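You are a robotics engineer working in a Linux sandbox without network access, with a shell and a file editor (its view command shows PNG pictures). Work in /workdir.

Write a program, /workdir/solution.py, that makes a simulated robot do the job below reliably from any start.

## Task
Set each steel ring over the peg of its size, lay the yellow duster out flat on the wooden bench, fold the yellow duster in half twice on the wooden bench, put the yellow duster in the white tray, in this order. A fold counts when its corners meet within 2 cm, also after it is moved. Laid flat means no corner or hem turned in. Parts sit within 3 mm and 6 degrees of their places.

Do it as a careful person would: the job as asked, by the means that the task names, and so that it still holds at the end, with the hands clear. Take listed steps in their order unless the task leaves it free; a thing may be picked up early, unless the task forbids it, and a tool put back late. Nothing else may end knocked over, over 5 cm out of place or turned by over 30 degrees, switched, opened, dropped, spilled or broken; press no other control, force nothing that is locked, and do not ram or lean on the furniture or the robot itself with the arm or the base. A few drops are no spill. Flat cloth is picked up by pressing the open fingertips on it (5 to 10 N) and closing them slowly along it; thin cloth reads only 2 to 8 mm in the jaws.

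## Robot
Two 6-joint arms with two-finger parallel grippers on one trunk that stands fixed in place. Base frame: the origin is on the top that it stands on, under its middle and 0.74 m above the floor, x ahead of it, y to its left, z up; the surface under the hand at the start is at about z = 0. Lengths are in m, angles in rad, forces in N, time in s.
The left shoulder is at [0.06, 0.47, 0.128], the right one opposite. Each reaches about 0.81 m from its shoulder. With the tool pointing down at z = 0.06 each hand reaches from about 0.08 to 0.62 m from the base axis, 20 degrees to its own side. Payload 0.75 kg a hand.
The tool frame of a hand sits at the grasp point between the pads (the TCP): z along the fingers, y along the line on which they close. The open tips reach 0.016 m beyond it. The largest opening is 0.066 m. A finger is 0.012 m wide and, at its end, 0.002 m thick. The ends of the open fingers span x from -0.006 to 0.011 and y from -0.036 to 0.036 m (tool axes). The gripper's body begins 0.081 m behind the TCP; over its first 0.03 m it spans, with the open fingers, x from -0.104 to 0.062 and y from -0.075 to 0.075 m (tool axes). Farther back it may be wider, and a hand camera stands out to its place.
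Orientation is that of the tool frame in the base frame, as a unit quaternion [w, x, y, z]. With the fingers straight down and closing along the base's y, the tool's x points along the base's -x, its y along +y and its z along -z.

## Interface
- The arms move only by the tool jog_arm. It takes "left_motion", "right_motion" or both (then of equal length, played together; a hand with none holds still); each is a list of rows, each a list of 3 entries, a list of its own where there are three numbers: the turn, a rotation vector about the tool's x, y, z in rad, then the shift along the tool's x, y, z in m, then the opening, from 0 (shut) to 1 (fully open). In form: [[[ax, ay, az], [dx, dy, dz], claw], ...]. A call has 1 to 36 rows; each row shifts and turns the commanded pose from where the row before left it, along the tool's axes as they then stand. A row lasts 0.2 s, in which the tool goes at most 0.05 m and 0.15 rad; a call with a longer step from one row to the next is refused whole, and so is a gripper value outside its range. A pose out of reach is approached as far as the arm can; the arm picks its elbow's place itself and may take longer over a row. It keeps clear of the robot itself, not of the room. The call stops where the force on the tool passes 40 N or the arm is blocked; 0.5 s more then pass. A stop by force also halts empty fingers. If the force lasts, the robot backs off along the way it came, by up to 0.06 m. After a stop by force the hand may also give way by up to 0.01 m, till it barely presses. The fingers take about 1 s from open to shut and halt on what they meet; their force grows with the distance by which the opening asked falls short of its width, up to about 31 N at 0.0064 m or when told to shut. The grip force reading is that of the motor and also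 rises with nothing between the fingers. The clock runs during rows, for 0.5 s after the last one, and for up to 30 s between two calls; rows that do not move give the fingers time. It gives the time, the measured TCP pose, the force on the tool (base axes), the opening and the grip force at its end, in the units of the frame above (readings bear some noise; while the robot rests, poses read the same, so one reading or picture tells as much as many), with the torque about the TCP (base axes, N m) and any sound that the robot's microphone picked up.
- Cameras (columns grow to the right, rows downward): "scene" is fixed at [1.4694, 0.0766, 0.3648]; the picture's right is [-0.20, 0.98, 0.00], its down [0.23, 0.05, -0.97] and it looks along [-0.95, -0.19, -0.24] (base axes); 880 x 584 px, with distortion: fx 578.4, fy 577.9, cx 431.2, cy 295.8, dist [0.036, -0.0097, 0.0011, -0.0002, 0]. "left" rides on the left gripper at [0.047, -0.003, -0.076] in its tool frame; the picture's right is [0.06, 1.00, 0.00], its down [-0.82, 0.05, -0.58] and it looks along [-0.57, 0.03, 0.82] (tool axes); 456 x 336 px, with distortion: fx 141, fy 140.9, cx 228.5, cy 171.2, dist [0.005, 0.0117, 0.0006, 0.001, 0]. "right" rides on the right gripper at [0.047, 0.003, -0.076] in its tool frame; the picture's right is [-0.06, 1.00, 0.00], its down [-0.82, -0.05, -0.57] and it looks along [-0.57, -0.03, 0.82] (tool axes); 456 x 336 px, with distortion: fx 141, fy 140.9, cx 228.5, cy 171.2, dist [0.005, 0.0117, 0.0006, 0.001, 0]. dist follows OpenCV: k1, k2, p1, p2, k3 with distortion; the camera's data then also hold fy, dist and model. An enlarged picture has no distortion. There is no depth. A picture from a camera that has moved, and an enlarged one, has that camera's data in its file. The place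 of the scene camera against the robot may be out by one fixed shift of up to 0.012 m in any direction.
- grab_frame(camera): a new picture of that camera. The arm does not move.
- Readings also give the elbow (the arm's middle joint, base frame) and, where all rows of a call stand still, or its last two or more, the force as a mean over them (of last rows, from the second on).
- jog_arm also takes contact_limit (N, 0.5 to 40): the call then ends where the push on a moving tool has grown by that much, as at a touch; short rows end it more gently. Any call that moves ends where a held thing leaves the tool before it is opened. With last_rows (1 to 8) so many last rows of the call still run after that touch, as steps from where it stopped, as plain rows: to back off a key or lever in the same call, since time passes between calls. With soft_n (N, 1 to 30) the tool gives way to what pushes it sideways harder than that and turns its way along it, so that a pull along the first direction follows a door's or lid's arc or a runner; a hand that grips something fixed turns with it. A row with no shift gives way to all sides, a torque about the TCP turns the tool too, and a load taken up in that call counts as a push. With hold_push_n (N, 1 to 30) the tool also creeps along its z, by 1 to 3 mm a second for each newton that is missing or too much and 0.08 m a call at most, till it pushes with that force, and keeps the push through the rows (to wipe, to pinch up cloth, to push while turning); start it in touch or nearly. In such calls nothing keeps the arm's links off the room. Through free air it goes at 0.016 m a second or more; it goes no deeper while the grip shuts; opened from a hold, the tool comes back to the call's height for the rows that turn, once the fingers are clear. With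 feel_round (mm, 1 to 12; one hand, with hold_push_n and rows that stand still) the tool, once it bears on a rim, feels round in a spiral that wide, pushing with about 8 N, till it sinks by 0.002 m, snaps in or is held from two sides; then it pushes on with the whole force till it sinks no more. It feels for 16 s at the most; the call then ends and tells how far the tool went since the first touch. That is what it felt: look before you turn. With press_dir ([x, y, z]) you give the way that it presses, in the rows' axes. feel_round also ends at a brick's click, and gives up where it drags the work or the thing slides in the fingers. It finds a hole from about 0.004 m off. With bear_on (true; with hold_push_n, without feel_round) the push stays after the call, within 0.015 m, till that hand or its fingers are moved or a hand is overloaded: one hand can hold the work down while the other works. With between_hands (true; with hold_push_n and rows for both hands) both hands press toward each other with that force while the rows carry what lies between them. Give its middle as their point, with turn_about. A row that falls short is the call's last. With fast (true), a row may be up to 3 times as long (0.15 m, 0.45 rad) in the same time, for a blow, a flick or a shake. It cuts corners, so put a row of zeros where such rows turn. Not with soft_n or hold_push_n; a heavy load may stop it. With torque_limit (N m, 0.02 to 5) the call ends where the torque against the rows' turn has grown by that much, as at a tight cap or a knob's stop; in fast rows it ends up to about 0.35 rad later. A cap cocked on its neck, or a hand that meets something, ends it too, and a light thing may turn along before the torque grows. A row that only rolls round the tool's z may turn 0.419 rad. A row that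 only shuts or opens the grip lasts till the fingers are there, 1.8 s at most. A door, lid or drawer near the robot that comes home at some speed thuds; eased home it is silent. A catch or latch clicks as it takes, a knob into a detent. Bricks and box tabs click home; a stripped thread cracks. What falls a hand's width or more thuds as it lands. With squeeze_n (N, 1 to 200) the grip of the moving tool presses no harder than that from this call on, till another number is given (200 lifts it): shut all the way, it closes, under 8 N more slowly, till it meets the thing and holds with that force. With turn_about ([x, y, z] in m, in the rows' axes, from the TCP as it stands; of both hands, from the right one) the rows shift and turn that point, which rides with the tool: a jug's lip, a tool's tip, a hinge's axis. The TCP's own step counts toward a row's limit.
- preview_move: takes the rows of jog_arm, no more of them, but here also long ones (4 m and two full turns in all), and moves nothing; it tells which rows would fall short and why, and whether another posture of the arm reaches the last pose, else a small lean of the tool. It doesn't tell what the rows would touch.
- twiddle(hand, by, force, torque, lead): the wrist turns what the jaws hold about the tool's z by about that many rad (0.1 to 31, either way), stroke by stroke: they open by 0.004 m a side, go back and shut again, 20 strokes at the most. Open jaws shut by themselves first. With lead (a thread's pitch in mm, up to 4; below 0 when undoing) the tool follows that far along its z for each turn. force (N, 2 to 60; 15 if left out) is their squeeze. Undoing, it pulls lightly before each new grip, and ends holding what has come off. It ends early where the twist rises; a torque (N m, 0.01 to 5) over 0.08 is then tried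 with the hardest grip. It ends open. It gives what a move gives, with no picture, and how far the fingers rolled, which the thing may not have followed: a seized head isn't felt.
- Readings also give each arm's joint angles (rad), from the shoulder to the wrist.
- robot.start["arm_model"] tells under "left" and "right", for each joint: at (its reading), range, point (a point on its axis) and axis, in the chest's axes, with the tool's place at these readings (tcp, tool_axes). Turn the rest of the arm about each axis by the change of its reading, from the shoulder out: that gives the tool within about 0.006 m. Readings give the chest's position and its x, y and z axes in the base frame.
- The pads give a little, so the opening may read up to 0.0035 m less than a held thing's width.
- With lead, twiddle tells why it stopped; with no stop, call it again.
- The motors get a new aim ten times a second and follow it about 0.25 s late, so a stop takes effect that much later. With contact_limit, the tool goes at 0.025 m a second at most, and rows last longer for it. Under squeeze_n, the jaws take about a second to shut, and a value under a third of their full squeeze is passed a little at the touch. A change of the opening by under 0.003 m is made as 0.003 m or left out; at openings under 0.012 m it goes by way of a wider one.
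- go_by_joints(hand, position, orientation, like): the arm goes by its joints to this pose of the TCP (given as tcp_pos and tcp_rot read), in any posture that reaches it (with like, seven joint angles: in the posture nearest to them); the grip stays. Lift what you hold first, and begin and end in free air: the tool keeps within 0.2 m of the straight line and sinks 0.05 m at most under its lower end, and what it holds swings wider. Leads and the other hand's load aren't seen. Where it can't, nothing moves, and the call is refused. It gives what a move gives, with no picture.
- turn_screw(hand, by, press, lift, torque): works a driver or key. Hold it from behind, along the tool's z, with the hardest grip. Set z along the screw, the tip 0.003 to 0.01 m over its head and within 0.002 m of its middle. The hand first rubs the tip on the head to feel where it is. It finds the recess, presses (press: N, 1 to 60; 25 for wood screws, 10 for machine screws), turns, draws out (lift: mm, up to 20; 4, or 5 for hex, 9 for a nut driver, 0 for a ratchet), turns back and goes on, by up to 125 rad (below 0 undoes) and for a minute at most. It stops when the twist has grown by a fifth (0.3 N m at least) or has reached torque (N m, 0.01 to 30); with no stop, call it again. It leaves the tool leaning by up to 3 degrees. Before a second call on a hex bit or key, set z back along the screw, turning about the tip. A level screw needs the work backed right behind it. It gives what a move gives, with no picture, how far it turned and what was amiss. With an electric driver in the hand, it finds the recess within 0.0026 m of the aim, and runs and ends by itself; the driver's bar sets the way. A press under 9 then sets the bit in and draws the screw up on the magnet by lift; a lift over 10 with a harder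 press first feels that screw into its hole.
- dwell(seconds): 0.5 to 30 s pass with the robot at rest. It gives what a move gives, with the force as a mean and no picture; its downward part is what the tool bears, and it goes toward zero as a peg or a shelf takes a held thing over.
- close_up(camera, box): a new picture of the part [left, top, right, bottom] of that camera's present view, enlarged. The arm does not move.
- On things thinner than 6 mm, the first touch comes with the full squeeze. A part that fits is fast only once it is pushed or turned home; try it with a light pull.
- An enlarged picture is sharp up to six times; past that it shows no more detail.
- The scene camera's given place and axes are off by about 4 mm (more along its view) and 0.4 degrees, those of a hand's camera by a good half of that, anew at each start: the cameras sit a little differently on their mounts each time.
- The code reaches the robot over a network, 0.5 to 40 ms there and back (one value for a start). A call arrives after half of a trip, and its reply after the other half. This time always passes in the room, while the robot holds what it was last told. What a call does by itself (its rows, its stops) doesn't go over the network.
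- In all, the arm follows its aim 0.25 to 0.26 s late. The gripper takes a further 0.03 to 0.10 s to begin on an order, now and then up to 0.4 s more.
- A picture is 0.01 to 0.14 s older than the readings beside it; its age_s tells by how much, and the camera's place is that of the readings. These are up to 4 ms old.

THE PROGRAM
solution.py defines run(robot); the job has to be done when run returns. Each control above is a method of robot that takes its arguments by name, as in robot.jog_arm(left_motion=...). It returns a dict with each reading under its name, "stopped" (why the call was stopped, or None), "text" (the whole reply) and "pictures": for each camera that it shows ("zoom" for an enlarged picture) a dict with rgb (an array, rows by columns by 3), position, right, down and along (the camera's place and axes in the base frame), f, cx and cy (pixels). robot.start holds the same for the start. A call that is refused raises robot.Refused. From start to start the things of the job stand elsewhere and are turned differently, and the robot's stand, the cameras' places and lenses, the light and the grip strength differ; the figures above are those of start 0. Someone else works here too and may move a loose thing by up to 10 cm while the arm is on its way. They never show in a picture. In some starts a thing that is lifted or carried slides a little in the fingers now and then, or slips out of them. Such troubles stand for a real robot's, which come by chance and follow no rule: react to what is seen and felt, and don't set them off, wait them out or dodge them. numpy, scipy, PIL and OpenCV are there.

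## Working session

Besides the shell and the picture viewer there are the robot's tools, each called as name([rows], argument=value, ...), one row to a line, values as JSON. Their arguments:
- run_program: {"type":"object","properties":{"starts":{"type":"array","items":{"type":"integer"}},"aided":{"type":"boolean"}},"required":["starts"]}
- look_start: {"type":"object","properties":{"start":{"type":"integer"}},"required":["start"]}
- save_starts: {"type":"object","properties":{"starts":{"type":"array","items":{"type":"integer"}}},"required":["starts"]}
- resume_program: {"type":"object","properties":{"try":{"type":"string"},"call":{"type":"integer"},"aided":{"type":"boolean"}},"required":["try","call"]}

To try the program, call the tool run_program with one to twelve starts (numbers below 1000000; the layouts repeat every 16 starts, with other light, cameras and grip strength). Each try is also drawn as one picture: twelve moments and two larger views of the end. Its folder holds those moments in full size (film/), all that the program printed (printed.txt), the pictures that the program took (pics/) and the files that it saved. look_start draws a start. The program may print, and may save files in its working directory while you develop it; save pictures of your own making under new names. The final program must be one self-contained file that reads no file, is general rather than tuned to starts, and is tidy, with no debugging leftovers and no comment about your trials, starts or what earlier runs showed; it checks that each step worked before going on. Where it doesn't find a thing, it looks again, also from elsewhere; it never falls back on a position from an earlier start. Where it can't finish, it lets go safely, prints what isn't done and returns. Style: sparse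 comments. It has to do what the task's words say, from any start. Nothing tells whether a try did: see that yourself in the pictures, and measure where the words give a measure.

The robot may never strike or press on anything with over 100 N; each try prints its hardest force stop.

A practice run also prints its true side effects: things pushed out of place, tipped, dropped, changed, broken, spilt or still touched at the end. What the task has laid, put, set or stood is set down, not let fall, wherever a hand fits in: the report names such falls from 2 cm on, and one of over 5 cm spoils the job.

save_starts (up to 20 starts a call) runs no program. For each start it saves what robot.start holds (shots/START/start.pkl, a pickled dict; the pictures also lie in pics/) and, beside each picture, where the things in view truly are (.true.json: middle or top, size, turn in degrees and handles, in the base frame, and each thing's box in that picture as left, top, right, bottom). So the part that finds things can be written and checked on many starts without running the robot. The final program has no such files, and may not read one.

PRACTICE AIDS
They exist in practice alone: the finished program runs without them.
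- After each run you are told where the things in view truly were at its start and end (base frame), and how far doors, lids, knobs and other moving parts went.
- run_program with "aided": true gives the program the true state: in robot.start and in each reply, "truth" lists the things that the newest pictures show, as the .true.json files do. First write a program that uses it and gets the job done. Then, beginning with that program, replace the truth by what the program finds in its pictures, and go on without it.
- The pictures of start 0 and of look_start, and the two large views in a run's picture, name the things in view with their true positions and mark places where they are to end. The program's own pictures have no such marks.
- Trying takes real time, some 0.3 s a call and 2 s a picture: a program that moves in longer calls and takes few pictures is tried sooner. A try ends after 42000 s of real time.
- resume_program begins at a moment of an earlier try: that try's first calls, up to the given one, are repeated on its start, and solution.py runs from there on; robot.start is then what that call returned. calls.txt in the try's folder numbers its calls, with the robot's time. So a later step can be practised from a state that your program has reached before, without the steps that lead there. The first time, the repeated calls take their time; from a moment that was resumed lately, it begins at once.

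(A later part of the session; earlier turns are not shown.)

```bash
cd /workdir; sed -n 1,420p src/cloth.py
```

```text
NEAR = 0.15
AHEAD, LEFT = level(0.0), level(np.pi / 2)
LOOKOUTS = ((0.3, 0.1), (0.55, 0.1), (0.5, 0.35), (0.4, -0.15))
HOLDS = 0.0008
RIDGE = 0.045
JUT = 0.038
# By how many millimetres each corner of the flat duster may fall short: near right, far right, far left, near left.
BLUNT = (8.0, 4.5, 7.5, 8.0)
STYLES = {"plain": (0.008, [(0.0, 0.06)]), "level": (0.0, [(0.038, 0.002), (0.05, 0.055)]),
          "axial": (0.0, [(0.03, 0.016), (0.05, 0.06)]), "topple": (0.018, [(0.015, -0.004), (0.036, -0.012), (0.04, 0.05)])}


def across(hand, corner, forward):
    """The yaw that closes the jaws along a corner's middle line and points most nearly forward."""
    yaws = heading(corner.inward) + np.array([0.5, -0.5]) * np.pi
    return max(yaws, key=lambda yaw: level(yaw) @ forward - 9 * (abs(wrap(yaw - hand.bearing(corner.tip))) > 2.6))


def tips_at(hand, point, yaw, tilt=0.0, roll=0.0, give=BOTH):
    """A pose with the lower edge of the fingertips at the point."""
    pose = hand.pose(np.array(point), yaw, tilt, TIP * UP, 0.006, roll, give)
    return moved(pose, -axes_of(pose)[:, 0] * np.clip(0.025 * pose[4], -0.005, 0.005))


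def over(hand, corner, forward, depth, lean=0.0):
    """A pose with the fingertips that far inside a corner, the outer one lower by the lean."""
    yaw = across(hand, corner, forward)
    roll = lean * np.sign(level(yaw + np.pi / 2) @ corner.inward)
    return tips_at(hand, corner.tip + depth * corner.inward, yaw, 0.0, roll, give=TILT)


def strain(hand, corner, forward):
    """How far the tool has to tilt to pinch a corner."""
    with suppress(Trouble):
        if norm((corner.tip - hand.shoulder)[:2]) > 0.21:
            return abs(over(hand, corner, forward, 0.01)[4])
    return np.pi


class Duster:
    """Lays the duster flat, folds it twice and puts it in the tray."""

    def __init__(self, body, survey, stand):
        self.body, self.survey, self.stand = body, survey, stand
        self.lane = stand[1] + 0.375
        self.spot = np.array([0.46, self.lane, 0.0])
        self.floor = {hand: 0.001 for hand in body.hands}
        self.depth = {}
        self.folds = 0
        self.smoothed = False
        self.curled = False
        self.lays = 0
        self.packets = 0
        self.failures = 0
        self.length = None
        self.targets = None
        self.hung_by = None
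        self.held = None
        self.edge = None
        self.tray = None
        self.done = False

    def run(self):
        for _ in range(90):
            try:
                self.step(self.overview())
                self.failures = 0
            except Trouble as trouble:
                self.failures += 1
                pass  # PRINT
                log('TROUBLE', trouble)  # dev
                self.let_go()
            if self.done:
                return

    def step(self, sheet):
        size = sides(sheet.frame())
        dev_sheet(self, sheet)  # dev
        if sheet.area > 0.9 and size.min() > 0.27 and self.failures < 2:
            self.folds = 0
            self.smooth(sheet)
        elif self.folds == 1 and size[0] < 0.19 and size[1] < 0.33 and sheet.area > 0.36 and self.failures < 2:
            self.second_fold(sheet)
        elif self.folds == 2 and size.max() < 0.21 and sheet.area > 0.17 and self.failures < 2:
            if self.in_tray(sheet.outline, 0.03).any():
                self.check(sheet)
            else:
                self.tidy(sheet)
        else:
            self.spread(sheet)

    def smooth(self, sheet):
        """Irons blunt corners, turns the duster over if they stay blunt, and folds it once it lies flat."""
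        left, right = self.body.hands
        corners = self.measure(sheet)
        slack = max(0, self.lays - 3) + V.get('slack', 0)
        blunt = [index for index, corner in enumerate(corners) if corner.flaw > BLUNT[index] + 1.2 * slack]
        straight = (sheet.area > 0.955 - 0.007 * slack and sides(corners).min() > 0.283 - 0.002 * slack
                    and max(sheet.hem(side).max() for side in range(4)) < 0.009 + 0.0015 * slack)
        if not self.smoothed:
            # The far right corner ends up hidden at the bottom, where one that has been bent turns under.
            self.curled, self.smoothed = 1 in blunt, True
            worth = [index for index in blunt if not self.curled or corners[index].flaw > 13]
            for index in worth:
                self.iron((right, left)[index // 2], corners[index])
            if worth:
                return
        if blunt or self.curled or not straight:
            self.lay_again(corners[2], corners[1], 0.004)
        else:
            self.first_fold(sheet, corners)

    def ground(self, points):
        """Height of what lies under the duster there: the bench, the red board, or the rings on their stand."""
        x, y = np.moveaxis(points[..., :2] - self.stand[:2], -1, 0)
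        return np.select([(y > 0.21) | ((x < -0.07) & (y > -0.07)), y > 0.075], [0.0, BOARD], PEG_TOP)

    def look(self, spot, distance):
        hand = self.body.left
        pose = hand.pose(spot, -np.pi / 2, 0.0, eye(distance, 0.13), give=BOTH)
        self.bring(hand, pose, 0.1, grip=JAW, hold=1)
        return self.body.picture(hand, spot, 0.75 / distance)

    def bring(self, hand, pose, height, **options):
        """Travels with one hand; the other gets out of the way unless it holds the duster."""
        if self.body.other(hand).grip > 0.1:
            self.part()
            self.body.alone(hand, pose, height, **options)
        else:
            self.body.travel({hand: pose}, height, **options)

    def part(self):
        """Draws the right hand off sideways where the two stand too close to turn."""
        left, right = self.body.hands
        gap = at(right.aim - left.aim, 0.0)
        if norm(gap) < 0.2:
            lifted = moved(right.aim, 0.02 * unit(gap) + max(0.0, 0.08 - right.aim[2]) * UP)
            self.body.move({right: [lifted, moved(lifted, -0.22 * LEFT)]})

    def overview(self):
        DEV['tag'] = f'over{self.folds}'  # dev
        for spot in (self.spot, *(at(place, 0.0) for place in LOOKOUTS)):
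            with suppress(Trouble):
                for distance in ((0.5, 0.44, 0.32)[self.folds], 0.5, 0.53):
                    sheet = Sheet(self.look(spot, distance), spot, 0.3, 0.002 + 0.002 * self.folds)
                    spot = self.spot = sheet.middle
                    if sheet.whole:
                        break
                return sheet
        raise Trouble("the duster is not to be seen")

    def inspect(self, guesses):
        """Looks straight down on {hand: corner}; gives (hand, sheet, corner) for each that shows."""
        body, found = self.body, []
        poses = {hand: hand.pose(guess.tip, -hand.sign * np.pi / 2, spot=eye(0.2, 0.05), give=BOTH) for hand, guess in guesses.items()}
        for hand, guess in guesses.items():
            other = body.other(hand)
            body.travel({hand: poses[hand], other: moved(poses[other], 0.07 * other.sign * LEFT)}, grip=JAW, hold=1)
            DEV['tag'] = f'inspect{self.folds}'  # dev
            centre = guess.tip + 0.03 * guess.inward
            sheet = Sheet(body.picture(hand, centre, 2.0), centre, 0.1, 0.002 + 0.002 * self.folds)
            found.append((hand, sheet, sheet.square(guess)))
        return [sighting for sighting in found if sighting[2]]

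    def measure(self, sheet):
        """The four corners by a close look at each; the two views of them also tell the arms' errors."""
        left, right = self.body.hands
        rough, marks, flaws = sheet.squared(), {}, {}
        for indices in ({right: 1, left: 2}, {right: 0, left: 3}):
            for hand, close, corner in self.inspect({hand: rough[index] for hand, index in indices.items()}):
                index = indices[hand]
                marks[index], flaws[index] = Mark(np.r_[at(corner.tip, sheet.z), 0.0], sheet.z, 0.001), corner.flaw
                self.survey.add(close.view, marks[index], at(corner.tip, sheet.z))
                if rough[index].flaw < 99:
                    self.survey.add(sheet.view, marks[index], at(rough[index].tip, sheet.z))
        self.survey.solve()
        corners = [Corner(marks[index].place, guess.edges, flaws[index]) if index in marks else Corner(guess.tip, guess.edges, 99.0)
                   for index, guess in enumerate(rough)]
        dev_measure(self, sheet, rough, corners)  # dev
        return corners

    def follow(self, legs, **options):
        """Moves the hands that hold the duster along a list of {hand: pose}."""
        for _ in range(3):
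            if self.body.move({hand: [leg[hand] for leg in legs] for hand in legs[0]}, **options):
                return
            if self.body.stopped:
                break
            nearest = np.argmin([sum(norm((hand.now - pose)[:3]) for hand, pose in leg.items()) for leg in legs])
            legs = legs[nearest + 1:] or legs[-1:]
        raise Trouble("the duster slipped or an arm was held up")

    def sags(self):
        return {hand: np.clip(hand.aim[2] - hand.now[2], -0.005, 0.02) for hand in self.body.hands}

    def let_go(self):
        """Clears the empty hands away, lowers what the others hold and opens them."""
        body = self.body
        holding = [hand for hand in body.hands if hand.grip < 0.1]
        middle = np.mean([hand.tips for hand in holding or body.hands], 0)
        if holding and middle[2] > 0.075:
            with suppress(Trouble):
                for hand in set(body.hands) - set(holding):
                    body.travel({hand: hand.rest})
            shift = at(np.clip(middle[:2] - [0.7 * middle[2], 0], [0.2, self.lane - 0.1], [0.42, self.lane + 0.15]) - middle[:2], 0.0)
            with suppress(Trouble):
                self.follow([{hand: tips_at(hand, at(hand.tips + shift, 0.04), hand.aim[3], min(0.3, hand.aim[4])) for hand in holding}])
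            self.spot = at(middle + shift, 0.0) + 0.08 * AHEAD
        with suppress(Trouble):
            if holding:
                body.move({hand: hand.aim for hand in holding}, grip=0.03)
            for hand in body.hands:
                body.rise(hand, 0.08)
            self.part()
            if body.right.aim[1] > -0.3:
                body.travel({body.right: body.right.rest}, grip=JAW)

    def take(self, corners, forward, opening=0.033, aside=0.0):
        """Looks closely at {hand: corner} and pinches each, or the place that far along its edge."""
        body, seen, places = self.body, dict(corners), {}
        for attempt in range(3):
            looks = {}
            for hand, corner in corners.items():
                place = corner.beside(forward[hand], aside)
                centre = (place.tip + corner.tip) / 2 + 0.015 * place.inward
                looks[hand] = centre, hand.pose(centre, across(hand, place, forward[hand]), spot=eye(0.19 + aside, 0.17 + aside), give=BOTH)
            if len(looks) == 1:
                self.bring(hand, looks[hand][1], 0.09, grip=JAW, hold=1)
            else:
                body.travel({hand: pose for hand, (centre, pose) in looks.items()}, grip=JAW, hold=1)
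            for hand, corner in corners.items():
                DEV['tag'] = f"take {DEV['step']}"  # dev
                sheet = Sheet(body.picture(hand, looks[hand][0], 2.0), corner.beside(forward[hand], aside).tip, 0.12)
                seen[hand] = sheet.near(corner.tip, 0.045) or sheet.foremost(corner)
                if seen[hand] is None:
                    raise Trouble("a corner of the duster is not where it was")
                dev_tip(hand, corner, seen[hand])  # dev
                places[hand] = sheet.beside(seen[hand], forward[hand], aside)
            self.pinch({hand: places[hand] for hand in corners}, forward, opening, opening - 0.004, 0.0013, 6.5 + 1.5 * attempt)
            corners = {hand: seen[hand] for hand in corners if hand.width < HOLDS}
            if not corners:
                return seen
            opening += 0.004
        body.move({hand: hand.aim for hand in corners}, grip=0.03)
        raise Trouble("the duster cannot be pinched there")

    def press(self, poses, opening, layers, push):
        """Sets the open fingertips down at {hand: pose} until they push that hard."""
        body = self.body
        body.ease({hand: moved(pose, (0.008 + 0.003 * layers) * UP) for hand, pose in poses.items()}, 0.003, grip=opening)
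        body.move({hand: moved(hand.aim, (pose[2] + 0.001 * layers + self.floor[hand] - hand.now[2]) * UP)
                   for hand, pose in poses.items()}, speed=0.04)
        for _ in range(6):
            light = [hand for hand in poses if hand.force[2] < push]
            if light:
                body.move({hand: moved(hand.aim, -(push + 2.0 - max(2.0, hand.force[2])) / 2700 * UP) for hand in light})
        DEV['info'] = {hand: f'off {((hand.now - pose)[:3] * 1000).round(1)} roll {(hand.now - pose)[5] * 1000:.0f}/{pose[5] * 1000:.0f} tilt {pose[4]:.2f} F {hand.force[2]}' for hand, pose in poses.items()}  # dev

    def stroke(self, paths, openings):
        """Works the jaws slowly while the hands, from where they press, move as {hand: poses} do."""
        tracks = {hand: [(hand.aim + pose - path[0], opening / JAW) for pose, opening in zip(path, openings)]
                  for hand, path in paths.items()}
        if not self.body.play({hand: track[1:] + 2 * track[-1:] for hand, track in tracks.items()}):
            self.body.move({hand: hand.aim for hand in paths}, grip=openings[-1])

    def pinch(self, corners, forward, opening, depth, step, push):
        """Pushes the duster's edge up with the outer finger, which stands a step lower, shuts that far inside, and lifts."""
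        openings = np.linspace(opening, 0.0, int(opening / 0.006) + 2)
        paths = {hand: [over(hand, corner, forward[hand], np.interp(width, (0, opening), (depth, opening / 2 - 0.004)), lean=step / max(width, 0.028))
                        for width in openings] for hand, corner in corners.items()}
        self.press({hand: path[0] for hand, path in paths.items()}, opening, 1 + 2 * self.folds, push)
        for hand, path in paths.items():
            self.depth[hand] = 0.65 * opening
            if not self.folds:
                self.floor[hand] = np.clip(hand.now[2] - path[0][2] - 0.0003, self.floor[hand] - 0.006, self.floor[hand] + 0.002)
        self.stroke(paths, openings)
        self.body.move({hand: [moved(hand.aim, 0.016 * UP + 0.004 * corner.inward), moved(hand.aim, 0.05 * UP + 0.025 * corner.inward)]
                        for hand, corner in corners.items()}, speed=0.1)
        for hand in paths: dev_pinch(self.body, hand, opening, f'step {step * 1000:.1f} ' + DEV['info'][hand])  # dev

    def gather(self, hand, point, yaw, opening):
        """Pinches up what lies under the open fingers."""
        pose = tips_at(hand, point, yaw, give=TILT)
        self.body.alone(hand, moved(pose, 0.06 * UP), 0.1)
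        self.press({hand: pose}, opening, 4, 8.0 * (point[2] < PEG_TOP))
        self.stroke({hand: [pose] * 11}, np.linspace(opening, 0.0, 11))
        self.body.shift(hand, 0.06 * UP, speed=0.08)
        dev_pinch(self.body, hand, opening, DEV['info'][hand])  # dev
        if hand.width < HOLDS:
            raise Trouble("the duster cannot be pinched there")

    def set_down(self, poses, outward, style):
        """Lowers what the hands hold to just over {hand: pose}, opens them and tips the raised edge over outward."""
        body = self.body
        lift, legs = STYLES[style]
        poses = {hand: moved(pose, (lift + self.floor[hand]) * UP - 0.55 * lift * outward[hand]) for hand, pose in poses.items()}
        self.follow([{hand: moved(pose, 0.012 * UP) for hand, pose in poses.items()}], speed=0.12)
        self.follow([{hand: moved(pose, (hand.aim - hand.now)[:3]) for hand, pose in poses.items()}], speed=0.08)
        dev_down(body, poses)  # dev
        body.move({hand: hand.aim for hand in poses}, grip=0.014 + max(hand.width for hand in poses))
        legs = [{hand: moved(hand.aim, run * outward[hand] + rise * UP) for hand in poses} for run, rise in legs]
        body.move({hand: [leg[hand] for leg in legs] for hand in poses}, speed=0.08)

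    def iron(self, hand, corner):
        """Pins the duster with one finger, skims the other out over a corner and presses its tip flat."""
        DEV['step'] = 'iron'  # dev
        steps = [(width, -0.035) for width in np.linspace(0.012, 0.055, 7)]
        for width in (0.058, 0.063):
            steps += 2 * [(width, -0.035)] + 3 * [(width, 0.06)]
        pin = np.clip(corner.flaw / 500 + 0.018, 0.068, 0.09)
        path = [over(hand, corner, level(hand.bearing(corner.tip)), pin - width / 2, lean) for width, lean in steps]
        self.bring(hand, moved(path[0], 0.04 * UP), 0.07, grip=steps[0][0])
        self.press({hand: path[0]}, steps[0][0], 1 + 2 * self.folds, 5.0)
        self.stroke({hand: path}, [width for width, lean in steps])
        log('IRON', hand.side, (corner.tip[:2] * 1000).round(), round(corner.flaw), DEV['info'][hand], hand.force, 'roll', round(hand.now[5], 3), round(path[-1][5], 3))  # dev
        dev_tamp(self.body, hand, corner)  # dev
        self.body.shift(hand, 0.05 * UP, speed=0.1)

    def spread(self, sheet):
        left, right = self.body.hands
        folded, self.folds = self.folds, 0
        if folded:
            self.lays = 0
        pairs, free = [], [corner for corner in sheet.corners if not self.ground(corner.tip)]
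        limit = 6.5 if self.held else 4.8
        for ours, theirs in permutations(free, 2):
            hem, length = unit(ours.tip - theirs.tip), norm(ours.tip - theirs.tip)
            facing = min((theirs.edges @ hem).max(), (ours.edges @ -hem).max())
            again = self.held and max(norm(ours.tip - self.held[0]), norm(theirs.tip - self.held[1])) < 0.06
            if 0.24 < length < 0.31 and hem[1] > -0.1 and facing > 0.9 and max(ours.flaw, theirs.flaw) < limit and not again:
                cost = ours.flaw + theirs.flaw + 100 * max(0.0, SIDE - 0.005 - length) + 2 * (1 - hem[1]) - 4 * (ours.tip + theirs.tip)[0]
                if (max(strain(left, ours, -hem), strain(right, theirs, hem)) < 0.6
                        and room(left.balls(over(left, ours, -hem, 0.03)), right.balls(over(right, theirs, hem, 0.03))) > 0.01):
                    pairs.append((cost, ours, theirs))
        self.held = None
        if pairs and self.failures < 2 and not folded:
            self.lay_again(*min(pairs, key=lambda pair: pair[0])[1:], 0.055)
            return
        hung_by, self.hung_by = self.hung_by, None
        toward = level(left.bearing(sheet.middle))
        corners = [corner for corner in free if strain(left, corner, toward) < 0.5 and corner.flaw < 9]
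        if not corners or folded or self.failures % 3 == 2 or self.in_tray(sheet.outline, 0.03).any():
            self.shake_out(sheet)
            return

        def cost(corner):
            reach = max(0.0, norm(corner.tip - left.shoulder) - 0.42)
            return corner.flaw + 30 * reach - (15 * norm(corner.tip - sheet.middle) if hung_by is None else 70 * norm(corner.tip - hung_by))

        corner = min(corners, key=cost)
        DEV['step'] = 'first'  # dev
        aside = corner.flaw < 4 and sheet.area > 0.36 and not self.failures
        self.take({left: corner}, {left: toward}, *((0.042, 0.05) if aside else (0.036,)))
        self.trail(left)
        self.open_up()

    def lay_again(self, ours, theirs, slack):
        left, right = self.body.hands
        hem = unit(ours.tip - theirs.tip)
        DEV['step'] = 'pair'  # dev
        seen = self.take({left: ours, right: theirs}, {left: -hem, right: hem})
        self.lay_out(norm(seen[left].tip - seen[right].tip) + slack)

    def shake_out(self, sheet):
        """Hangs the duster up by its middle, so that a corner comes to show."""
        point = sheet.deepest(self.ground)
        hand = self.body.left if norm((point - self.body.left.shoulder)[:2]) < 0.62 else self.body.right
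        DEV['step'] = 'middle'  # dev
        self.gather(hand, point, hand.bearing(point), 0.055)
        if self.in_tray(sheet.outline, 0.03).any():
            self.follow([{hand: tips_at(hand, at(point, 0.33), hand.aim[3])}])
        self.trail(hand)
        self.let_go()

    def open_up(self):
        """Takes the corner that trails from the left hand, then its neighbour, and lays the duster out."""
        body, (left, right) = self.body, self.body.hands
        DEV['step'], DEV['tag'] = 'trail', 'trail'  # dev
        spot = at(left.tips, 0.0) - 0.32 * LEFT
        body.travel({right: right.pose(spot, np.pi / 2, 0.0, eye(0.33, 0.1), give=BOTH)}, grip=JAW)
        sheet = Sheet(body.picture(right, spot, 1.8), spot, 0.24)
        dev_cloth('trail')  # dev
        corner = min(sheet.corners, key=lambda corner: corner.flaw - 70 * norm(corner.tip - left.tips), default=None)
        if corner is None or norm(corner.tip - left.tips) < 0.27 or strain(right, corner, level(0.5)) > 0.6:
            log('SHORT')  # dev
            self.let_go()
            return
        corner = self.take({right: corner}, {right: level(0.5)})[right]
        self.hung_by = None
        width = min(0.375, norm(corner.tip - left.tips) - 0.012)
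        yaw = np.clip(right.aim[3], -0.3, 0.8)
        self.drape(width, min(0.26, SIDE ** 2 / (width + 0.03) - 0.011), {left: (-1.2, -1.57), right: (yaw, yaw)})
        body.move({left: left.aim}, grip=0.03)

        DEV['step'], DEV['tag'] = 'apex', 'apex'  # dev
        spot = self.spot = np.array([0.3, self.lane, 0.0])
        sheet = Sheet(self.look(spot, 0.42), spot, 0.25)
        dev_cloth('apex')  # dev
        held = at(right.tips, 0.0)
        corners = [corner for corner in sheet.corners if 0.19 < norm(corner.tip - held) < 0.3 and corner.tip[0] > NEAR + 0.09]
        corner = min(corners, key=lambda corner: corner.flaw - 30 * corner.tip[0], default=None)
        if corner is None:
            raise Trouble("no second corner shows")
        corner = self.take({left: corner}, {left: unit(held - corner.tip)})[left]
        self.lay_out(norm(corner.tip - held) + 0.073)

    def trail(self, hand):
        """Lets the duster hang from one hand and draws it out on the bench, so that a corner trails."""
        yaw = -hand.sign * np.pi / 2
        start = hand.tips
        path = [((start[0] + 0.27) / 2, start[1], 0.2, 0.3), (0.27, -0.11 * hand.sign, 0.425, 1.0), (0.26, -0.125 * hand.sign, 0.4, 1.0),
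                (0.25, 0.02 * hand.sign, 0.34, 0.7), (0.25, 0.2 * hand.sign, 0.19, 0.5), (0.25, 0.38 * hand.sign, 0.04, 0.4)]
        if hand is self.body.right:
            path = path[:3] + [(0.25, 0.0, 0.2, 0.5), (0.25, -0.1, 0.04, 0.3)]
        self.follow([{hand: tips_at(hand, point[:3], yaw, point[3])} for point in path], speed=0.2)
        self.hung_by = at(hand.tips, 0.0)
        self.spot = self.hung_by - 0.13 * hand.sign * LEFT
```

```bash
cd /workdir; sed -n 420,700p src/cloth.py
```

```text
    def drape(self, width, length, yaws):
        """Hangs the duster between the hands and draws it down on the bench toward the robot."""
        def both(x, z, share, tilt):
            return {hand: tips_at(hand, (x, self.lane + hand.sign * width / 2, z + sags[hand] * (1 - share) * x / start),
                                  np.interp(share, (0, 1), yaws[hand]), tilt * abs(np.sin(yaws[hand][0]))) for hand in yaws}

        knee = NEAR + length - 0.07
        start, sags = knee + 0.24, dict.fromkeys(yaws, 0.0)
        middle = np.mean([hand.tips[0] for hand in yaws])
        self.follow([both((middle + 0.35) / 2, 0.16, 0, 0.3), both(knee + 0.05, length + 0.06, 0, 0.7),
                     both(start, length + 0.05, 0, 0.9)], hold=1)
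        dev_hang(self.body)  # dev
        sags = self.sags()
        self.follow([both(start - 0.01, length + 0.013, 0, 0.9), both(knee + 0.06, length - 0.018, 0, 0.75), both(knee, length - 0.047, 0.15, 0.65),
                     both((knee + NEAR) / 2 + 0.01, length / 2 - 0.005, 0.55, 0.4), both(NEAR + 0.025, 0.035, 1, 0.1)], speed=0.15)

    def lay_out(self, hem):
        """Lays the duster out from two corners with at most that much hem between them."""
        left, right = self.body.hands
        inset = sum(self.depth.values()) / np.sqrt(2)
        width = min(SIDE - 0.002, hem) - inset
        self.drape(width, SIDE - 0.007, {left: (-1.15, -2.3), right: (1.15, 2.3)})
        corners = {hand: Corner((NEAR, self.lane + hand.sign * (width + inset) / 2), [AHEAD, -hand.sign * LEFT]) for hand in (left, right)}
        self.set_down({hand: tips_at(hand, corner.tip + self.depth[hand] * corner.inward, across(hand, corner, -hand.sign * LEFT))
                       for hand, corner in corners.items()},
                      {hand: -corner.inward for hand, corner in corners.items()}, "topple")
        self.spot = np.array([NEAR + SIDE / 2, self.lane, 0.0])
        self.lays, self.smoothed, self.held = self.lays + 1, False, (corners[left].tip, corners[right].tip)
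        for hand, sheet, corner in self.inspect(corners)[::-1]:
            dev_cloth('laid')  # dev
            self.iron(hand, corner)

    def first_fold(self, sheet, corners):
        """Pinches up a ridge across the middle, lifts it until both halves hang, and draws them down with the fold leading."""
        body, (left, right) = self.body, self.body.hands
        DEV['step'] = 'fold1'  # dev
        self.crease({hand: halving(sheet, corners, side) - 0.001 * AHEAD for hand, side in ((left, 2), (right, 0))})
        middle, half = at(left.tips + right.tips, 0.0) / 2, at(left.tips - right.tips, 0.0) / 2
        end, swing = np.array([0.41, max(0.1, self.lane - 0.02), 0.0]), np.pi / 2 - heading(half)
        length, yaws = (SIDE - RIDGE) / 2 + 0.009, {hand: hand.aim[3] for hand in body.hands}
        sags = dict.fromkeys(yaws, 0.0)

        def both(point, z, share=1.0):
            return {hand: hand.pose(at(point + hand.sign * turn(share * swing * UP) @ half, z + sags[hand] * (z > 0.02)),
                                    yaw + share * swing, 0.0, TIP * UP, 0.01, give=ROLL) for hand, yaw in yaws.items()}

        self.follow([both(middle, length + 0.04, 0.0), both(end - 0.275 * AHEAD, length + 0.04)], speed=0.12, hold=2)
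        dev_hang(self.body)  # dev
        sags = self.sags()
        self.follow([both(end - run * AHEAD, z) for run, z in ((0.265, length + 0.011), (0.2, length + 0.002), (0.125, length - 0.007),
                                                               (0.08, length - 0.028), (0.02, 0.042))], speed=0.12)
        self.set_down(both(end, 0.001), dict.fromkeys(yaws, AHEAD), "topple")
        self.folds, self.held, self.length, self.spot = 1, None, None, end - 0.07 * AHEAD

    def crease(self, places):
        """Pinches up a ridge between {hand: place}."""
        body, (left, right) = self.body, self.body.hands
        yaws = {hand: heading(hand.sign * (places[right] - places[left])) for hand in places}
        poses = {hand: tips_at(hand, place, yaws[hand], 0.0, 0.009 * np.sin(yaws[hand] - hand.bearing(place)), TILT) for hand, place in places.items()}
        body.travel({hand: moved(pose, 0.04 * UP) for hand, pose in poses.items()}, grip=RIDGE)
        self.press(poses, RIDGE, 1, 8.0)
        self.stroke({hand: [pose] * 12 for hand, pose in poses.items()}, np.linspace(RIDGE, 0.0, 12))
        body.move({hand: moved(hand.aim, 0.06 * UP) for hand in poses}, speed=0.08)
        for hand in places: dev_pinch(self.body, hand, RIDGE, DEV['info'][hand])  # dev
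        if min(left.width, right.width) < HOLDS:
            raise Trouble("the duster cannot be pinched there")

    def closely(self, guess, yaw, aside=0.0, z=0.0):
        """The sheet round a corner of the folded duster, and that corner, as the left hand sees them from close by."""
        hand, centre = self.body.left, guess.tip + 0.03 * guess.inward + aside * level(yaw)
        self.bring(hand, hand.pose(centre, yaw, spot=eye(0.2 + aside, 0.12), give=BOTH), 0.1, grip=JAW, hold=1)
        DEV['tag'] = f"take {DEV['step']}"  # dev
        sheet = Sheet(self.body.picture(hand, centre, 2.0), centre, 0.1 + aside, z + 0.002 + 0.0015 * self.folds)
        corner = sheet.square(guess)
        if corner is None:
            raise Trouble("a corner of the duster is not where it was")
        return sheet, corner

    def slide(self, point, *shifts):
        """Presses the fingertips on the folded duster at the point and draws it over the bench by each shift."""
        body, hand = self.body, self.body.left
        poses = [tips_at(hand, place, 0.0) for place in np.cumsum([point, *shifts], 0)]
        self.bring(hand, moved(poses[0], 0.05 * UP), 0.08, grip=0.012)
        self.press({hand: poses[0]}, 0.012, 1 + 2 * self.folds, 4.0)
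        dev_slide(self, 'pressed', DEV['info'][hand])  # dev
        goal, lead = hand.tips + sum(shifts), hand.aim - poses[0]
        body.move({hand: [pose + lead for pose in 2 * poses[:1] + poses]}, speed=0.08, hold_push_n=2)
        dev_slide(self, 'moved', ((goal - hand.tips) * 1000).round(1))  # dev
        if not body.stopped:
            body.shift(hand, limited(at(goal - hand.tips, 0.0), 0.02), speed=0.04, hold_push_n=2)
        hand.adrift = True
        dev_slide(self, 'mended', ((goal - hand.tips) * 1000).round(1))  # dev
        body.rise(hand, 0.06)
        self.spot = self.spot + sum(shifts)

    def see_edge(self):
        hand = self.body.left
        DEV['tag'] = 'edge'  # dev
        for place in ((0.34, 0.4), (0.3, 0.3), (0.38, 0.5)):
            spot = at(place, 0.0) + self.lane * LEFT
            self.bring(hand, hand.pose(spot, 0.0, spot=eye(0.3, 0.1), give=BOTH), 0.1, grip=JAW, hold=1)
            self.edge = find_edge(self.body.picture(hand, spot + 0.06 * LEFT, 1.8), spot + 0.06 * LEFT, 0.16)
            log('EDGE', self.edge)  # dev
            if self.edge is not None:
                return
        raise Trouble("the edge of the bench is not to be seen")

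    def second_fold(self, sheet):
        """Slides the strip until its left end juts out over the bench's edge, and folds it from there."""
        DEV['step'] = 'fold2'  # dev
        corners = sheet.squared()
        if self.length is None:
            corners = self.measure(sheet)
            excess = np.r_[sides(corners) - 2 * [SIDE / 2 + 0.001, SIDE + 0.004], corners[0].flaw / 1000, corners[3].flaw / 1000]
            if excess.max() > self.leeway():
                log('REJECT strip', excess * 1000)  # dev
                self.packets += 1
                self.spread(sheet)
                return
            self.see_tray()
            self.see_edge()
            self.length = np.clip(sides(corners)[3], SIDE - 0.01, SIDE + 0.015)
        along = unit(corners[2].tip + corners[3].tip - corners[0].tip - corners[1].tip)
        middle = (corners[0].tip + corners[1].tip + SIDE * along) / 2
        gap = self.edge + V['jut'] - (middle + SIDE / 2 * along)[1]
        log('GAP', round(gap * 1000), 'heading', round(np.degrees(heading(along))))  # dev
        if abs(gap) < 0.0045:
            self.fold_over(corners, along)
            return
        clear = self.tray[0] - TRAY * abs(level(self.tray[3])).sum() - 0.03
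        back = min(0.0, clear - max(corner.tip[0] for corner in corners))
        self.slide(middle + 0.06 * np.sign(gap) * along, *[back * AHEAD][:int(back < -0.005)], gap * LEFT)

    def fold_over(self, corners, along):
        """Takes the jutting hem by its faces and lays it on the other end, corner on corner."""
        body, hand = self.body, self.body.left
        yaw = heading(along) - np.pi / 2
        forward = level(yaw)
        target, seen = (self.closely(corners[index], yaw)[1] for index in (0, 3))
        end = seen.tip + (self.length - (seen.tip - target.tip) @ along) * along
        point = end + V['aside'] * forward
        point += (self.edge - point[1]) / along[1] * along
        dev_ends(self, corners, target, seen, end)  # dev
        self.clamp(point, yaw)
        held = at(hand.tips, 0.0)
        inset = ((end - held) @ along + 0.002) * along + (held - end) @ forward * forward
        dev_clamp(self, end, held)  # dev

        def arc(*legs):
            self.follow([{hand: tips_at(hand, at(held + share * (target.tip + inset - held), z), yaw, 0.0, roll)}
                         for share, z, roll in legs], speed=0.12, hold=1)

        arc((0.005, 0.012, -1.4), (0.04, 0.034, -1.05), (0.17, 0.072, -0.6), (0.35, 0.108, -0.25), (0.53, 0.128, 0.0))
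        dev_packet('mid', body, target.tip + 0.1 * along + 0.07 * forward + 0.05 * UP); DEV['tag'] = 'mid fold2'  # dev
        centre = target.tip + 0.03 * target.inward
        seen = Sheet(body.picture(hand, centre, 1.8), centre, 0.09, 0.0035).square(target)
        log('TARGET', None if seen is None else (((seen.tip - target.tip) * 1000).round(1), round(seen.flaw), seen.tip))  # dev
        target = seen or target
        arc((0.66, 0.112, 0.3), (0.82, 0.08, 0.62), (0.92, 0.052, 0.78))
        self.set_down({hand: tips_at(hand, at(target.tip + inset, V['land']), yaw, 0.0, 0.82)}, {hand: -along}, V['down2'])
        self.targets = [target, Corner(corners[1].tip + target.tip - corners[0].tip, corners[1].edges)]
        self.folds, self.packets, self.smoothed, self.spot = 2, self.packets + 1, False, target.tip + 0.1 * target.inward

    def clamp(self, point, yaw):
        """Comes in from beyond the bench's edge, scoops the hem up at that point of it with the lower finger, and shuts."""
        body, hand, outward = self.body, self.body.left, level(yaw + np.pi / 2)

        def jaws(out, z, opening=0.056):
            pose = tips_at(hand, at(point + out * outward, z + self.floor[hand]), yaw, 0.0, V['roll'])
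            return moved(pose, -opening / 2 * axes_of(pose)[:, 1])

        self.bring(hand, jaws(0.07, 0.07), 0.1, grip=0.056)
        body.ease({hand: jaws(0.045, -0.031)}, 0.005, -outward)
        dev_jaws(self, 'before', point)  # dev
        body.move({hand: jaws(0.002, -0.031) + hand.aim - hand.now}, speed=0.05)
        dev_jaws(self, 'round', point)  # dev
        steps = np.linspace((-0.031, 0.056), (0.003, 0.0), 10)
        self.stroke({hand: [jaws(0.002, *step) for step in steps]}, steps[:, 1])
        dev_jaws(self, 'shut', point)  # dev
        if hand.width < HOLDS:
            body.move({hand: hand.aim}, grip=0.03)
            body.move({hand: [jaws(0.06, -0.02), jaws(0.06, 0.07)]}, speed=0.1)
            V['jut'] += 0.007 if V['jut'] < 0.021 else -0.007  # dev
            raise Trouble("the duster's hem was missed")

    def leeway(self):
        """How far a fold may look out of true; after several that were, a poorer one has to do."""
        return V.get('leeway', 0.0105) + 0.004 * max(0, self.packets - 3) ** 2

    def tidy(self, sheet):
        """Smooths the packet's open corner, and stows it if its corners meet; else it has to be folded anew."""
        hand, corners = self.body.left, sheet.squared()
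        DEV['step'] = 'tidy'  # dev
        close, corner = self.closely(corners[0], hand.bearing(corners[0].tip))
        stagger = close.stagger(corner)
        excess = np.r_[stagger, corner.flaw / 700, 1.4 * (sides(corners) - SIDE / 2)]
        if self.targets:
            beyond = [(target.tip - seen.tip) @ target.edges.T for target, seen in zip(self.targets, (corner, corners[1]))]
            excess = np.r_[excess, beyond[0], 0.6 * beyond[1]]
        dev_excess(self, corner, excess, 'slid' if not self.targets else 'ironed' if self.smoothed else 'laid')  # dev
        if not self.smoothed:
            self.smoothed = True
            self.iron(hand, corner)
        elif excess.max() < self.leeway():
            self.stow(corners[2], sheet.middle)
        else:
            log('REJECT packet')  # dev
            self.spread(sheet)

    def check(self, sheet):
        """Done if the packet lies within the tray and its corners still meet."""
        self.see_tray()
        DEV['step'] = 'check'  # dev
        guess = sheet.squared()[0]
        close, corner = self.closely(guess, self.body.left.bearing(guess.tip), z=0.003)
        excess = np.r_[close.stagger(corner), corner.flaw / 700]
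        dev_excess(self, corner, excess, 'stowed')  # dev
        self.done = self.in_tray(sheet.outline, 0.008).all() and excess.max() < self.leeway() + 0.004
        if not self.done:
            log('REJECT tray')  # dev
            self.spread(sheet)

    def in_tray(self, points, margin):
        if self.tray is None:
            return np.zeros(len(points), bool)
        return abs((points - self.tray[:3]) @ turn(self.tray[3] * UP)).max(1) < TRAY + margin

    def see_tray(self):
        DEV['tag'] = 'tray'  # dev
        for place in ((0.55, self.lane + 0.25), (0.45, 0.42), (0.55, 0.1)):
            spot = at(place, 0.0)
            self.tray = find_tray(self.look(spot, 0.42), spot, 0.3)
            if self.tray is not None:
                return
        raise Trouble("the tray is not to be seen")

    def stow(self, guess, centre):
        """Shuts the jaws across the packet's closed corner and tows it along the bench and in over a corner of the tray."""
        hand, yaw = self.body.left, heading(-guess.inward)
        self.see_tray()
        DEV['step'] = 'stow'  # dev
        middle = self.tray[:3]
        way = level(self.tray[3] + np.pi / 4 + np.pi / 2 * np.round((yaw - self.tray[3] - np.pi / 4) / (np.pi / 2)))
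        shift = middle - 0.27 * way - guess.tip
        if V['direct']:
            way = turn(-np.pi / 2 * UP) @ way
        elif norm(shift) > 0.08:
            self.targets = None
            self.slide(centre + 0.025 * unit(shift), shift)
            return
        corner = self.closely(guess, yaw)[1]
        pose = tips_at(hand, corner.tip + (corner.flaw / 1000 + 0.028) * corner.inward, yaw, give=TILT)
        self.press({hand: pose}, JAW, 5, 5.0)
        self.stroke({hand: [pose] * 15}, np.linspace(JAW, 0.0, 15))
        self.body.shift(hand, 0.022 * UP, speed=0.08)
        dev_pinch(self.body, hand, JAW, DEV['info'][hand]); dev_packet('up')  # dev
        if hand.width < HOLDS:
            raise Trouble("the duster cannot be pinched there")
        point = at(hand.tips, 0.0)
        tail, legs = point + 0.12 * corner.inward, []
        while (run := (point - middle) @ way) < 0.055:
            axis = heading(point - tail)
            point = point + 0.02 * level(axis + np.clip(wrap(heading(middle + (run + 0.06) * way - point) - axis), -0.8, 0.8))
            tail = point + 0.12 * unit(tail - point)
            z = np.interp(run, (-0.27, -0.21, -0.06, 0.05), (0.027, 0.052 + V['direct'], 0.052 + V['direct'], 0.028)) + self.floor[hand]
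            legs.append({hand: tips_at(hand, at(point, z), heading(point - tail))})
        self.follow(legs, speed=0.11)
        self.set_down({hand: tips_at(hand, middle + 0.085 * way, heading(way))}, {hand: way}, "plain")
        self.spot = middle
```

```bash
cd /workdir; cat src/core.py
```

```text
from contextlib import contextmanager, suppress
from itertools import permutations

import cv2
import numpy as np
from scipy.ndimage import gaussian_filter1d, maximum_filter
from scipy.optimize import least_squares
from scipy.spatial.transform import Rotation

UP = np.array([0.0, 0.0, 1.0])
DOWN = np.diag([-1.0, 1.0, -1.0])
TIP = 0.016
JAW = 0.066
TILT, ROLL, BOTH = (1, 0), (0, 1), (1, 1)
UPPER_ARM, FOREARM, WRIST = 0.306, 0.3, 0.2
# Expected errors of an arm: six joint offsets, its base's shift, its camera's turn and shift.
ARM_ERRORS = np.r_[[0.011] * 3, [0.035] * 3, [0.004] * 3, [0.005] * 3, [0.002] * 3]
# How far each joint rests from its command: by its load, and to either side by its friction.
SAG = np.array([0.0, 0.018, 0.003, 0.0, 0.004, 0.002])
PLAY = np.array([0.007, 0.022, 0.025, 0.02, 0.014, 0.013])
# Balls that cover a gripper: their places in tool axes and their radii.
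BULK = np.array([[0, 0.022, -0.015, 0.025], [0, -0.022, -0.015, 0.025], [0, 0.038, -0.085, 0.038], [0, -0.038, -0.085, 0.038],
                 [0.025, 0, -0.09, 0.038], [-0.07, 0, -0.1, 0.036], [0, 0, -0.15, 0.05]])


class Trouble(Exception):
    """A step could not be done."""


def turn(vector):
    return Rotation.from_rotvec(vector).as_matrix()


def turn_of(matrix):
    return Rotation.from_matrix(matrix).as_rotvec()


def norm(v):
    return np.linalg.norm(v, axis=-1)


def unit(v):
    return v / np.maximum(norm(v), 1e-9)[..., None]


def limited(v, length):
    return v * length / max(length, norm(v))


def wrap(angle):
    return (angle + np.pi) % (2 * np.pi) - np.pi


def heading(v):
    return np.arctan2(v[1], v[0])


def level(angle):
    return np.array([np.cos(angle), np.sin(angle), 0.0])


def at(point, z):
    return np.array([point[0], point[1], z])


def moved(pose, shift):
    return np.r_[pose[:3] + shift, pose[3:]]


def axes_of(pose):
    """Tool axes of a pose [x, y, z, yaw, tilt, roll]; tilt points the fingers ahead."""
    return Rotation.from_euler("ZYX", [pose[3], -pose[4], pose[5]]).as_matrix() @ DOWN


def eye(distance, angle=0.09):
    """A point in the hand camera's clear view, in tool axes."""
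    return np.array([0.047 - distance * np.sin(angle), 0.0, distance * np.cos(angle) - 0.076])


def room(ours, theirs):
    return (norm(ours[:, None, :3] - theirs[:, :3]) - ours[:, None, 3] - theirs[:, 3]).min()


class Hand:
    """One arm. Poses are true ones; `errors` ties them to what the motors read."""

    def __init__(self, side, start):
        self.side = side
        self.sign = 1 if side == "left" else -1
        self.shoulder = np.array(start["chest position"]) + start["arm_model"][side]["point"][1]
        self.errors = np.zeros(len(ARM_ERRORS))
        self.read(start)
        self.sent = self.reading
        self.home = [*self.angles[:6], 0.0]
        self.adrift = False
        self.grip = 1.0
        self.lens = start["pictures"][side]
        pos, rot = self.reading
        axes = np.c_[self.lens["right"], self.lens["down"], self.lens["along"]]
        self.mount = (self.lens["position"] - pos) @ rot, Rotation.from_matrix(rot.T @ axes).as_matrix()

    def read(self, reply):
        w, x, y, z = reply[self.side + "_tcp_rot"]
        self.reading = np.array(reply[self.side + "_tcp_pos"]), Rotation.from_quat([x, y, z, w]).as_matrix()
        self.force = np.array(reply[self.side + "_force"])
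        self.width = reply[self.side + "_width"]
        self.angles = reply[self.side + "_joint angles"]

    def joints(self, pos, rot):
        """Points and axes of the six joints."""
        wrist = pos - WRIST * rot[:, 2]
        span = wrist - self.shoulder
        side = level(heading(span) + np.pi / 2)
        lift = np.arccos(min(1.0, (UPPER_ARM ** 2 + span @ span - FOREARM ** 2) / (2 * UPPER_ARM * norm(span))))
        elbow = self.shoulder + UPPER_ARM * turn(-lift * side) @ unit(span)
        fore = unit(wrist - elbow)
        return (np.array([self.shoulder, self.shoulder, elbow, wrist, wrist, wrist]),
                np.array([UP, side, side, fore, unit(np.cross(fore, rot[:, 2])), rot[:, 2]]))

    def true(self, pos, rot):
        points, axes = self.joints(pos, rot)
        shifted = pos
        for point, axis, offset in zip(points[::-1], axes[::-1], self.errors[5::-1]):
            swing = turn(axis * offset)
            shifted, rot = point + swing @ (shifted - point), swing @ rot
        return shifted + self.errors[6:9], rot

    def as_read(self, pose):
        wanted = axes_of(pose)
        pos, rot = pose[:3], wanted
        for _ in range(3):
            true_pos, true_rot = self.true(pos, rot)
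            pos, rot = pos + pose[:3] - true_pos, wanted @ true_rot.T @ rot
        return pos, rot

    def pose_of(self, reading):
        pos, rot = self.true(*reading)
        yaw, pitch, roll = Rotation.from_matrix(rot @ DOWN).as_euler("ZYX")
        return np.r_[pos, self.bearing(pos) + wrap(yaw - self.bearing(pos)), -pitch, roll]

    @property
    def now(self):
        return self.pose_of(self.reading)

    @property
    def aim(self):
        return self.pose_of(self.sent)

    @property
    def tips(self):
        pos, rot = self.true(*self.reading)
        return pos + TIP * rot[:, 2]

    @property
    def rest(self):
        return self.pose(np.array([0.3, 0.33 * self.sign, 0.23]))

    def camera(self, reading):
        pos, rot = self.true(*reading)
        return pos + rot @ (self.mount[0] + self.errors[12:]), rot @ turn(self.errors[9:12]) @ self.mount[1]

    def bearing(self, point):
        return heading(np.asarray(point)[:2] - self.shoulder[:2])

    def reaches(self, pose, spare=0.012):
        pos, rot = self.as_read(pose)
        points, axes = self.joints(pos, rot)
        return (norm(points[3] - self.shoulder) < UPPER_ARM + FOREARM - spare
                and points[2, 2] - self.shoulder[2] > 0.048 + spare
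                and axes[3] @ axes[5] > np.cos(2.19 - 6 * spare))

    def pose(self, point, yaw=None, tilt=0.0, spot=(0.0, 0.0, 0.0), spare=0.012, roll=0.0, give=TILT):
        """A pose with the tool's spot at the point, which gives in tilt or roll as far as the reach needs."""
        bearing = self.bearing(point)
        yaw = bearing if yaw is None else bearing + wrap(yaw - bearing)
        way = unit(level(bearing - yaw)[:2] * give)
        for extra in np.arange(0, 1.3, 0.04):
            pose = np.r_[point, yaw, np.array([tilt, roll]) + extra * way]
            pose[:3] -= axes_of(pose) @ spot
            if self.reaches(pose, spare):
                return pose
        raise Trouble(f"the {self.side} hand does not reach {np.round(point, 2)}")

    def balls(self, pose):
        """[x, y, z, radius] of balls that cover the gripper and the forearm."""
        rot = axes_of(pose)
        elbow, wrist = self.joints(pose[:3], rot)[0][2:4]
        return np.r_[np.c_[pose[:3] + BULK[:, :3] @ rot.T, BULK[:, 3]], np.c_[np.linspace(wrist, elbow, 6), np.full(6, 0.05)]]

    def rates(self, pose):
        """Change of the pose with each joint."""
        points, axes = self.joints(*self.as_read(pose))
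        angles = np.c_[UP, -level(pose[3] + np.pi / 2), -axes_of(pose)[:, 0]]
        return np.r_[np.cross(axes, pose[:3] - points).T, np.linalg.solve(angles, axes.T)]

    def row(self, pose, grip):
        """The row from the commanded pose to this one, drawn in where it lies beyond the arm's length."""
        last_pos, last_rot = self.sent
        pos, rot = self.as_read(pose)
        span = pos - WRIST * rot[:, 2] - self.shoulder
        furthest = np.sqrt(max(0.01, (UPPER_ARM + FOREARM - 0.0015) ** 2 - span[2] ** 2))
        pos = pos - max(0.0, norm(span[:2]) - furthest) * level(heading(span))
        swing, step = limited(turn_of(last_rot.T @ rot), 0.149), limited((pos - last_pos) @ last_rot, 0.0495)
        self.sent, self.grip = (last_pos + last_rot @ step, last_rot @ turn(swing)), float(grip)
        return [swing.tolist(), step.tolist(), self.grip]


class Body:
    """Moves the hands, keeps track of their commanded poses and takes their pictures."""

    def __init__(self, robot):
        self.robot = robot
        self.left = Hand("left", robot.start)
        self.right = Hand("right", robot.start)
        self.hands = (self.left, self.right)
        self.stopped = False

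    def other(self, hand):
        return self.right if hand is self.left else self.left

    def note(self, reply):
        for hand in self.hands:
            hand.read(reply)
        return reply

    def play(self, tracks, **options):
        """Runs {hand: [(pose, grip), ...]}, a row an entry. False if it did not run as asked."""
        for first in range(0, len(next(iter(tracks.values()))), 36):
            rows = {hand.side + "_motion": [hand.row(*step) for step in track[first:first + 36]]
                    for hand, track in tracks.items()}
            try:
                reply = self.note(self.robot.jog_arm(**rows, **options))
            except self.robot.Refused as refusal:
                for hand in tracks:
                    hand.sent, hand.adrift = hand.reading, True
                raise Trouble(f"a move was refused: {refusal}") from None
            dev_note(self, reply, rows, options)  # dev
            self.stopped = bool(reply["stopped"])
            if self.stopped or "out of reach" in reply["text"]:
                lost = [hand for hand in tracks if self.stopped or norm((hand.now - hand.aim)[:3]) > 0.03]
                for hand in tracks:
                    hand.adrift = True
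                    hand.sent = hand.reading if hand in lost else hand.sent
                if lost:
                    return False
        return True

    def anchor(self, hand, pose, like):
        """Goes by the joints, which also makes the arm's commanded pose known again after a stop."""
        pos, rot = hand.as_read(pose)
        orientation = np.roll(Rotation.from_matrix(rot).as_quat(), 1).tolist()
        with suppress(self.robot.Refused):
            reply = self.note(self.robot.go_by_joints(hand=hand.side, position=pos.tolist(), orientation=orientation, like=like))
            hand.sent, hand.adrift = (pos, rot), False
            dev_note(self, reply)  # dev

    def move(self, goals, speed=0.22, grip=None, hold=0, **options):
        """Moves {hand: pose or list of poses} together on straight legs."""
        paths = {hand: np.vstack([hand.aim, poses]) for hand, poses in goals.items()}
        tracks = {hand: [] for hand in goals}
        for leg in range(1, len(next(iter(paths.values())))):
            steps = [path[leg] - path[leg - 1] for path in paths.values()]
            rows = int(max(max(norm(step[:3]) / (0.2 * speed), norm(step[3:]) / 0.125) for step in steps)) + 1
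            for hand, path in paths.items():
                opening = hand.grip if grip is None else min(1.0, grip / JAW)
                tracks[hand] += [(pose, opening) for pose in np.linspace(path[leg - 1], path[leg], rows + 1)[1:]]
        return self.play({hand: track + track[-1:] * hold for hand, track in tracks.items()}, **options)

    def shift(self, hand, shift, **options):
        return self.move({hand: moved(hand.aim, shift)}, **options)

    def rise(self, hand, z):
        """Goes straight up until the readings show the height."""
        for _ in range(3):
            if hand.now[2] < z:
                self.shift(hand, (z + 0.015 - hand.now[2]) * UP, speed=0.1)

    def turns(self, legs):
        """Who goes when: both hands at once, or one after the other where that leaves them more room."""
        if len(legs) == 1:
            return [legs]
        left, right = ([hand.balls(pose) for pose in np.linspace(*legs[hand][:2], 9)] for hand in self.hands)
        rooms = np.array([[room(ours, theirs) for theirs in right] for ours in left])
        orders = [(rooms.diagonal().min() + 0.005, [self.hands]),
                  (min(rooms[:, 0].min(), rooms[-1].min()), [[self.left], [self.right]]),
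                  (min(rooms[0].min(), rooms[:, -1].min()), [[self.right], [self.left]])]
        if orders[0][0] < 0.03: log('   rooms', [round(o[0] * 1000) for o in orders])  # dev
        return max(orders, key=lambda order: min(order[0], 0.03))[1]

    def travel(self, goals, height=0.09, **options):
        """Goes to {hand: pose} at no less than the height, and makes up for a stop on the way."""
        def raised(pose):
            return moved(pose, max(0.0, height - pose[2]) * UP)

        for _ in range(3):
            for hand in goals:
                if abs(hand.angles[4]) > 2.3 or hand.angles[5] < 0:
                    log('UNWIND', hand.side, hand.angles)  # dev
                    self.anchor(hand, hand.pose(at(hand.shoulder + 0.4 * level(hand.bearing(hand.now)), 0.24)), hand.home)
            legs = {hand: [raised(hand.aim), raised(goal), goal] for hand, goal in goals.items()}
            for hands in self.turns(legs):
                if not self.move({hand: legs[hand] for hand in hands}, **options):
                    break
            if all(norm((hand.now - goal)[:3]) < 0.03 for hand, goal in goals.items()):
                for hand, goal in goals.items():
                    if hand.adrift and goal[2] > 0.085:
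                        self.anchor(hand, goal, hand.angles)
                return
            for hand in goals:
                hand.sent, hand.adrift = hand.reading, True
        raise Trouble("an arm is held up")

    def alone(self, hand, goal, height, **options):
        """Travels with one hand while the other gets out of the way."""
        other = self.other(hand)
        if other.sign * other.aim[1] > 0.3:
            self.travel({hand: goal}, height, **options)
        elif hand.width < hand.grip * JAW + 0.005:
            self.travel({other: other.rest, hand: goal}, height, **options)
        else:
            self.travel({other: other.rest})
            self.travel({hand: goal}, height, **options)

    def ease(self, goals, tolerance, way=-UP, **options):
        """Arrives at {hand: pose} with each joint's friction taken up for going on that way."""
        leads, backs = {}, {}
        for hand, goal in goals.items():
            rates = hand.rates(goal)
            onward = np.linalg.solve(rates, [*way, 0, 0, 0])
            ways = np.where(onward < -0.1, -1.0, 1.0)
            leads[hand] = rates @ (ways * PLAY - SAG)
            backs[hand] = -rates @ (2.4 * ways * PLAY + 0.006 * onward)
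        for _ in range(3):
            self.move({hand: [goal + leads[hand] + share * backs[hand] for share in (1.2, 0.25)]
                       for hand, goal in goals.items()}, speed=0.14, **options)
            self.move({hand: goal + hand.aim - hand.now for hand, goal in goals.items()}, speed=0.05)
            leads = {hand: hand.aim - hand.now for hand in goals}
            for hand, goal in goals.items(): log('   ease', (hand.now - goal) * 1000)  # dev
            if all(norm((hand.now - goal)[:3] * [1, 1, 0.3]) < tolerance for hand, goal in goals.items()):
                return True
        return False

    def picture(self, hand, point, zoom):
        """An enlarged picture from the hand's camera, centred on the point as far as it can be."""
        pos, rot = hand.camera(hand.reading)
        local = (point - pos) @ rot
        size = np.array(hand.lens["rgb"].shape[1::-1])
        middle = hand.lens["f"] * local[:2] / max(local[2], 0.01) + [hand.lens["cx"], hand.lens["cy"]]
        corner = np.clip(middle - size / zoom / 2, 0, size - size / zoom)
        box = np.r_[corner, corner + size / zoom].astype(int).tolist()
        reply = self.robot.close_up(camera=hand.side, box=box)
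        dev_pic(reply, hand.side, box, self)  # dev
        return View(reply["pictures"]["zoom"], hand)
```

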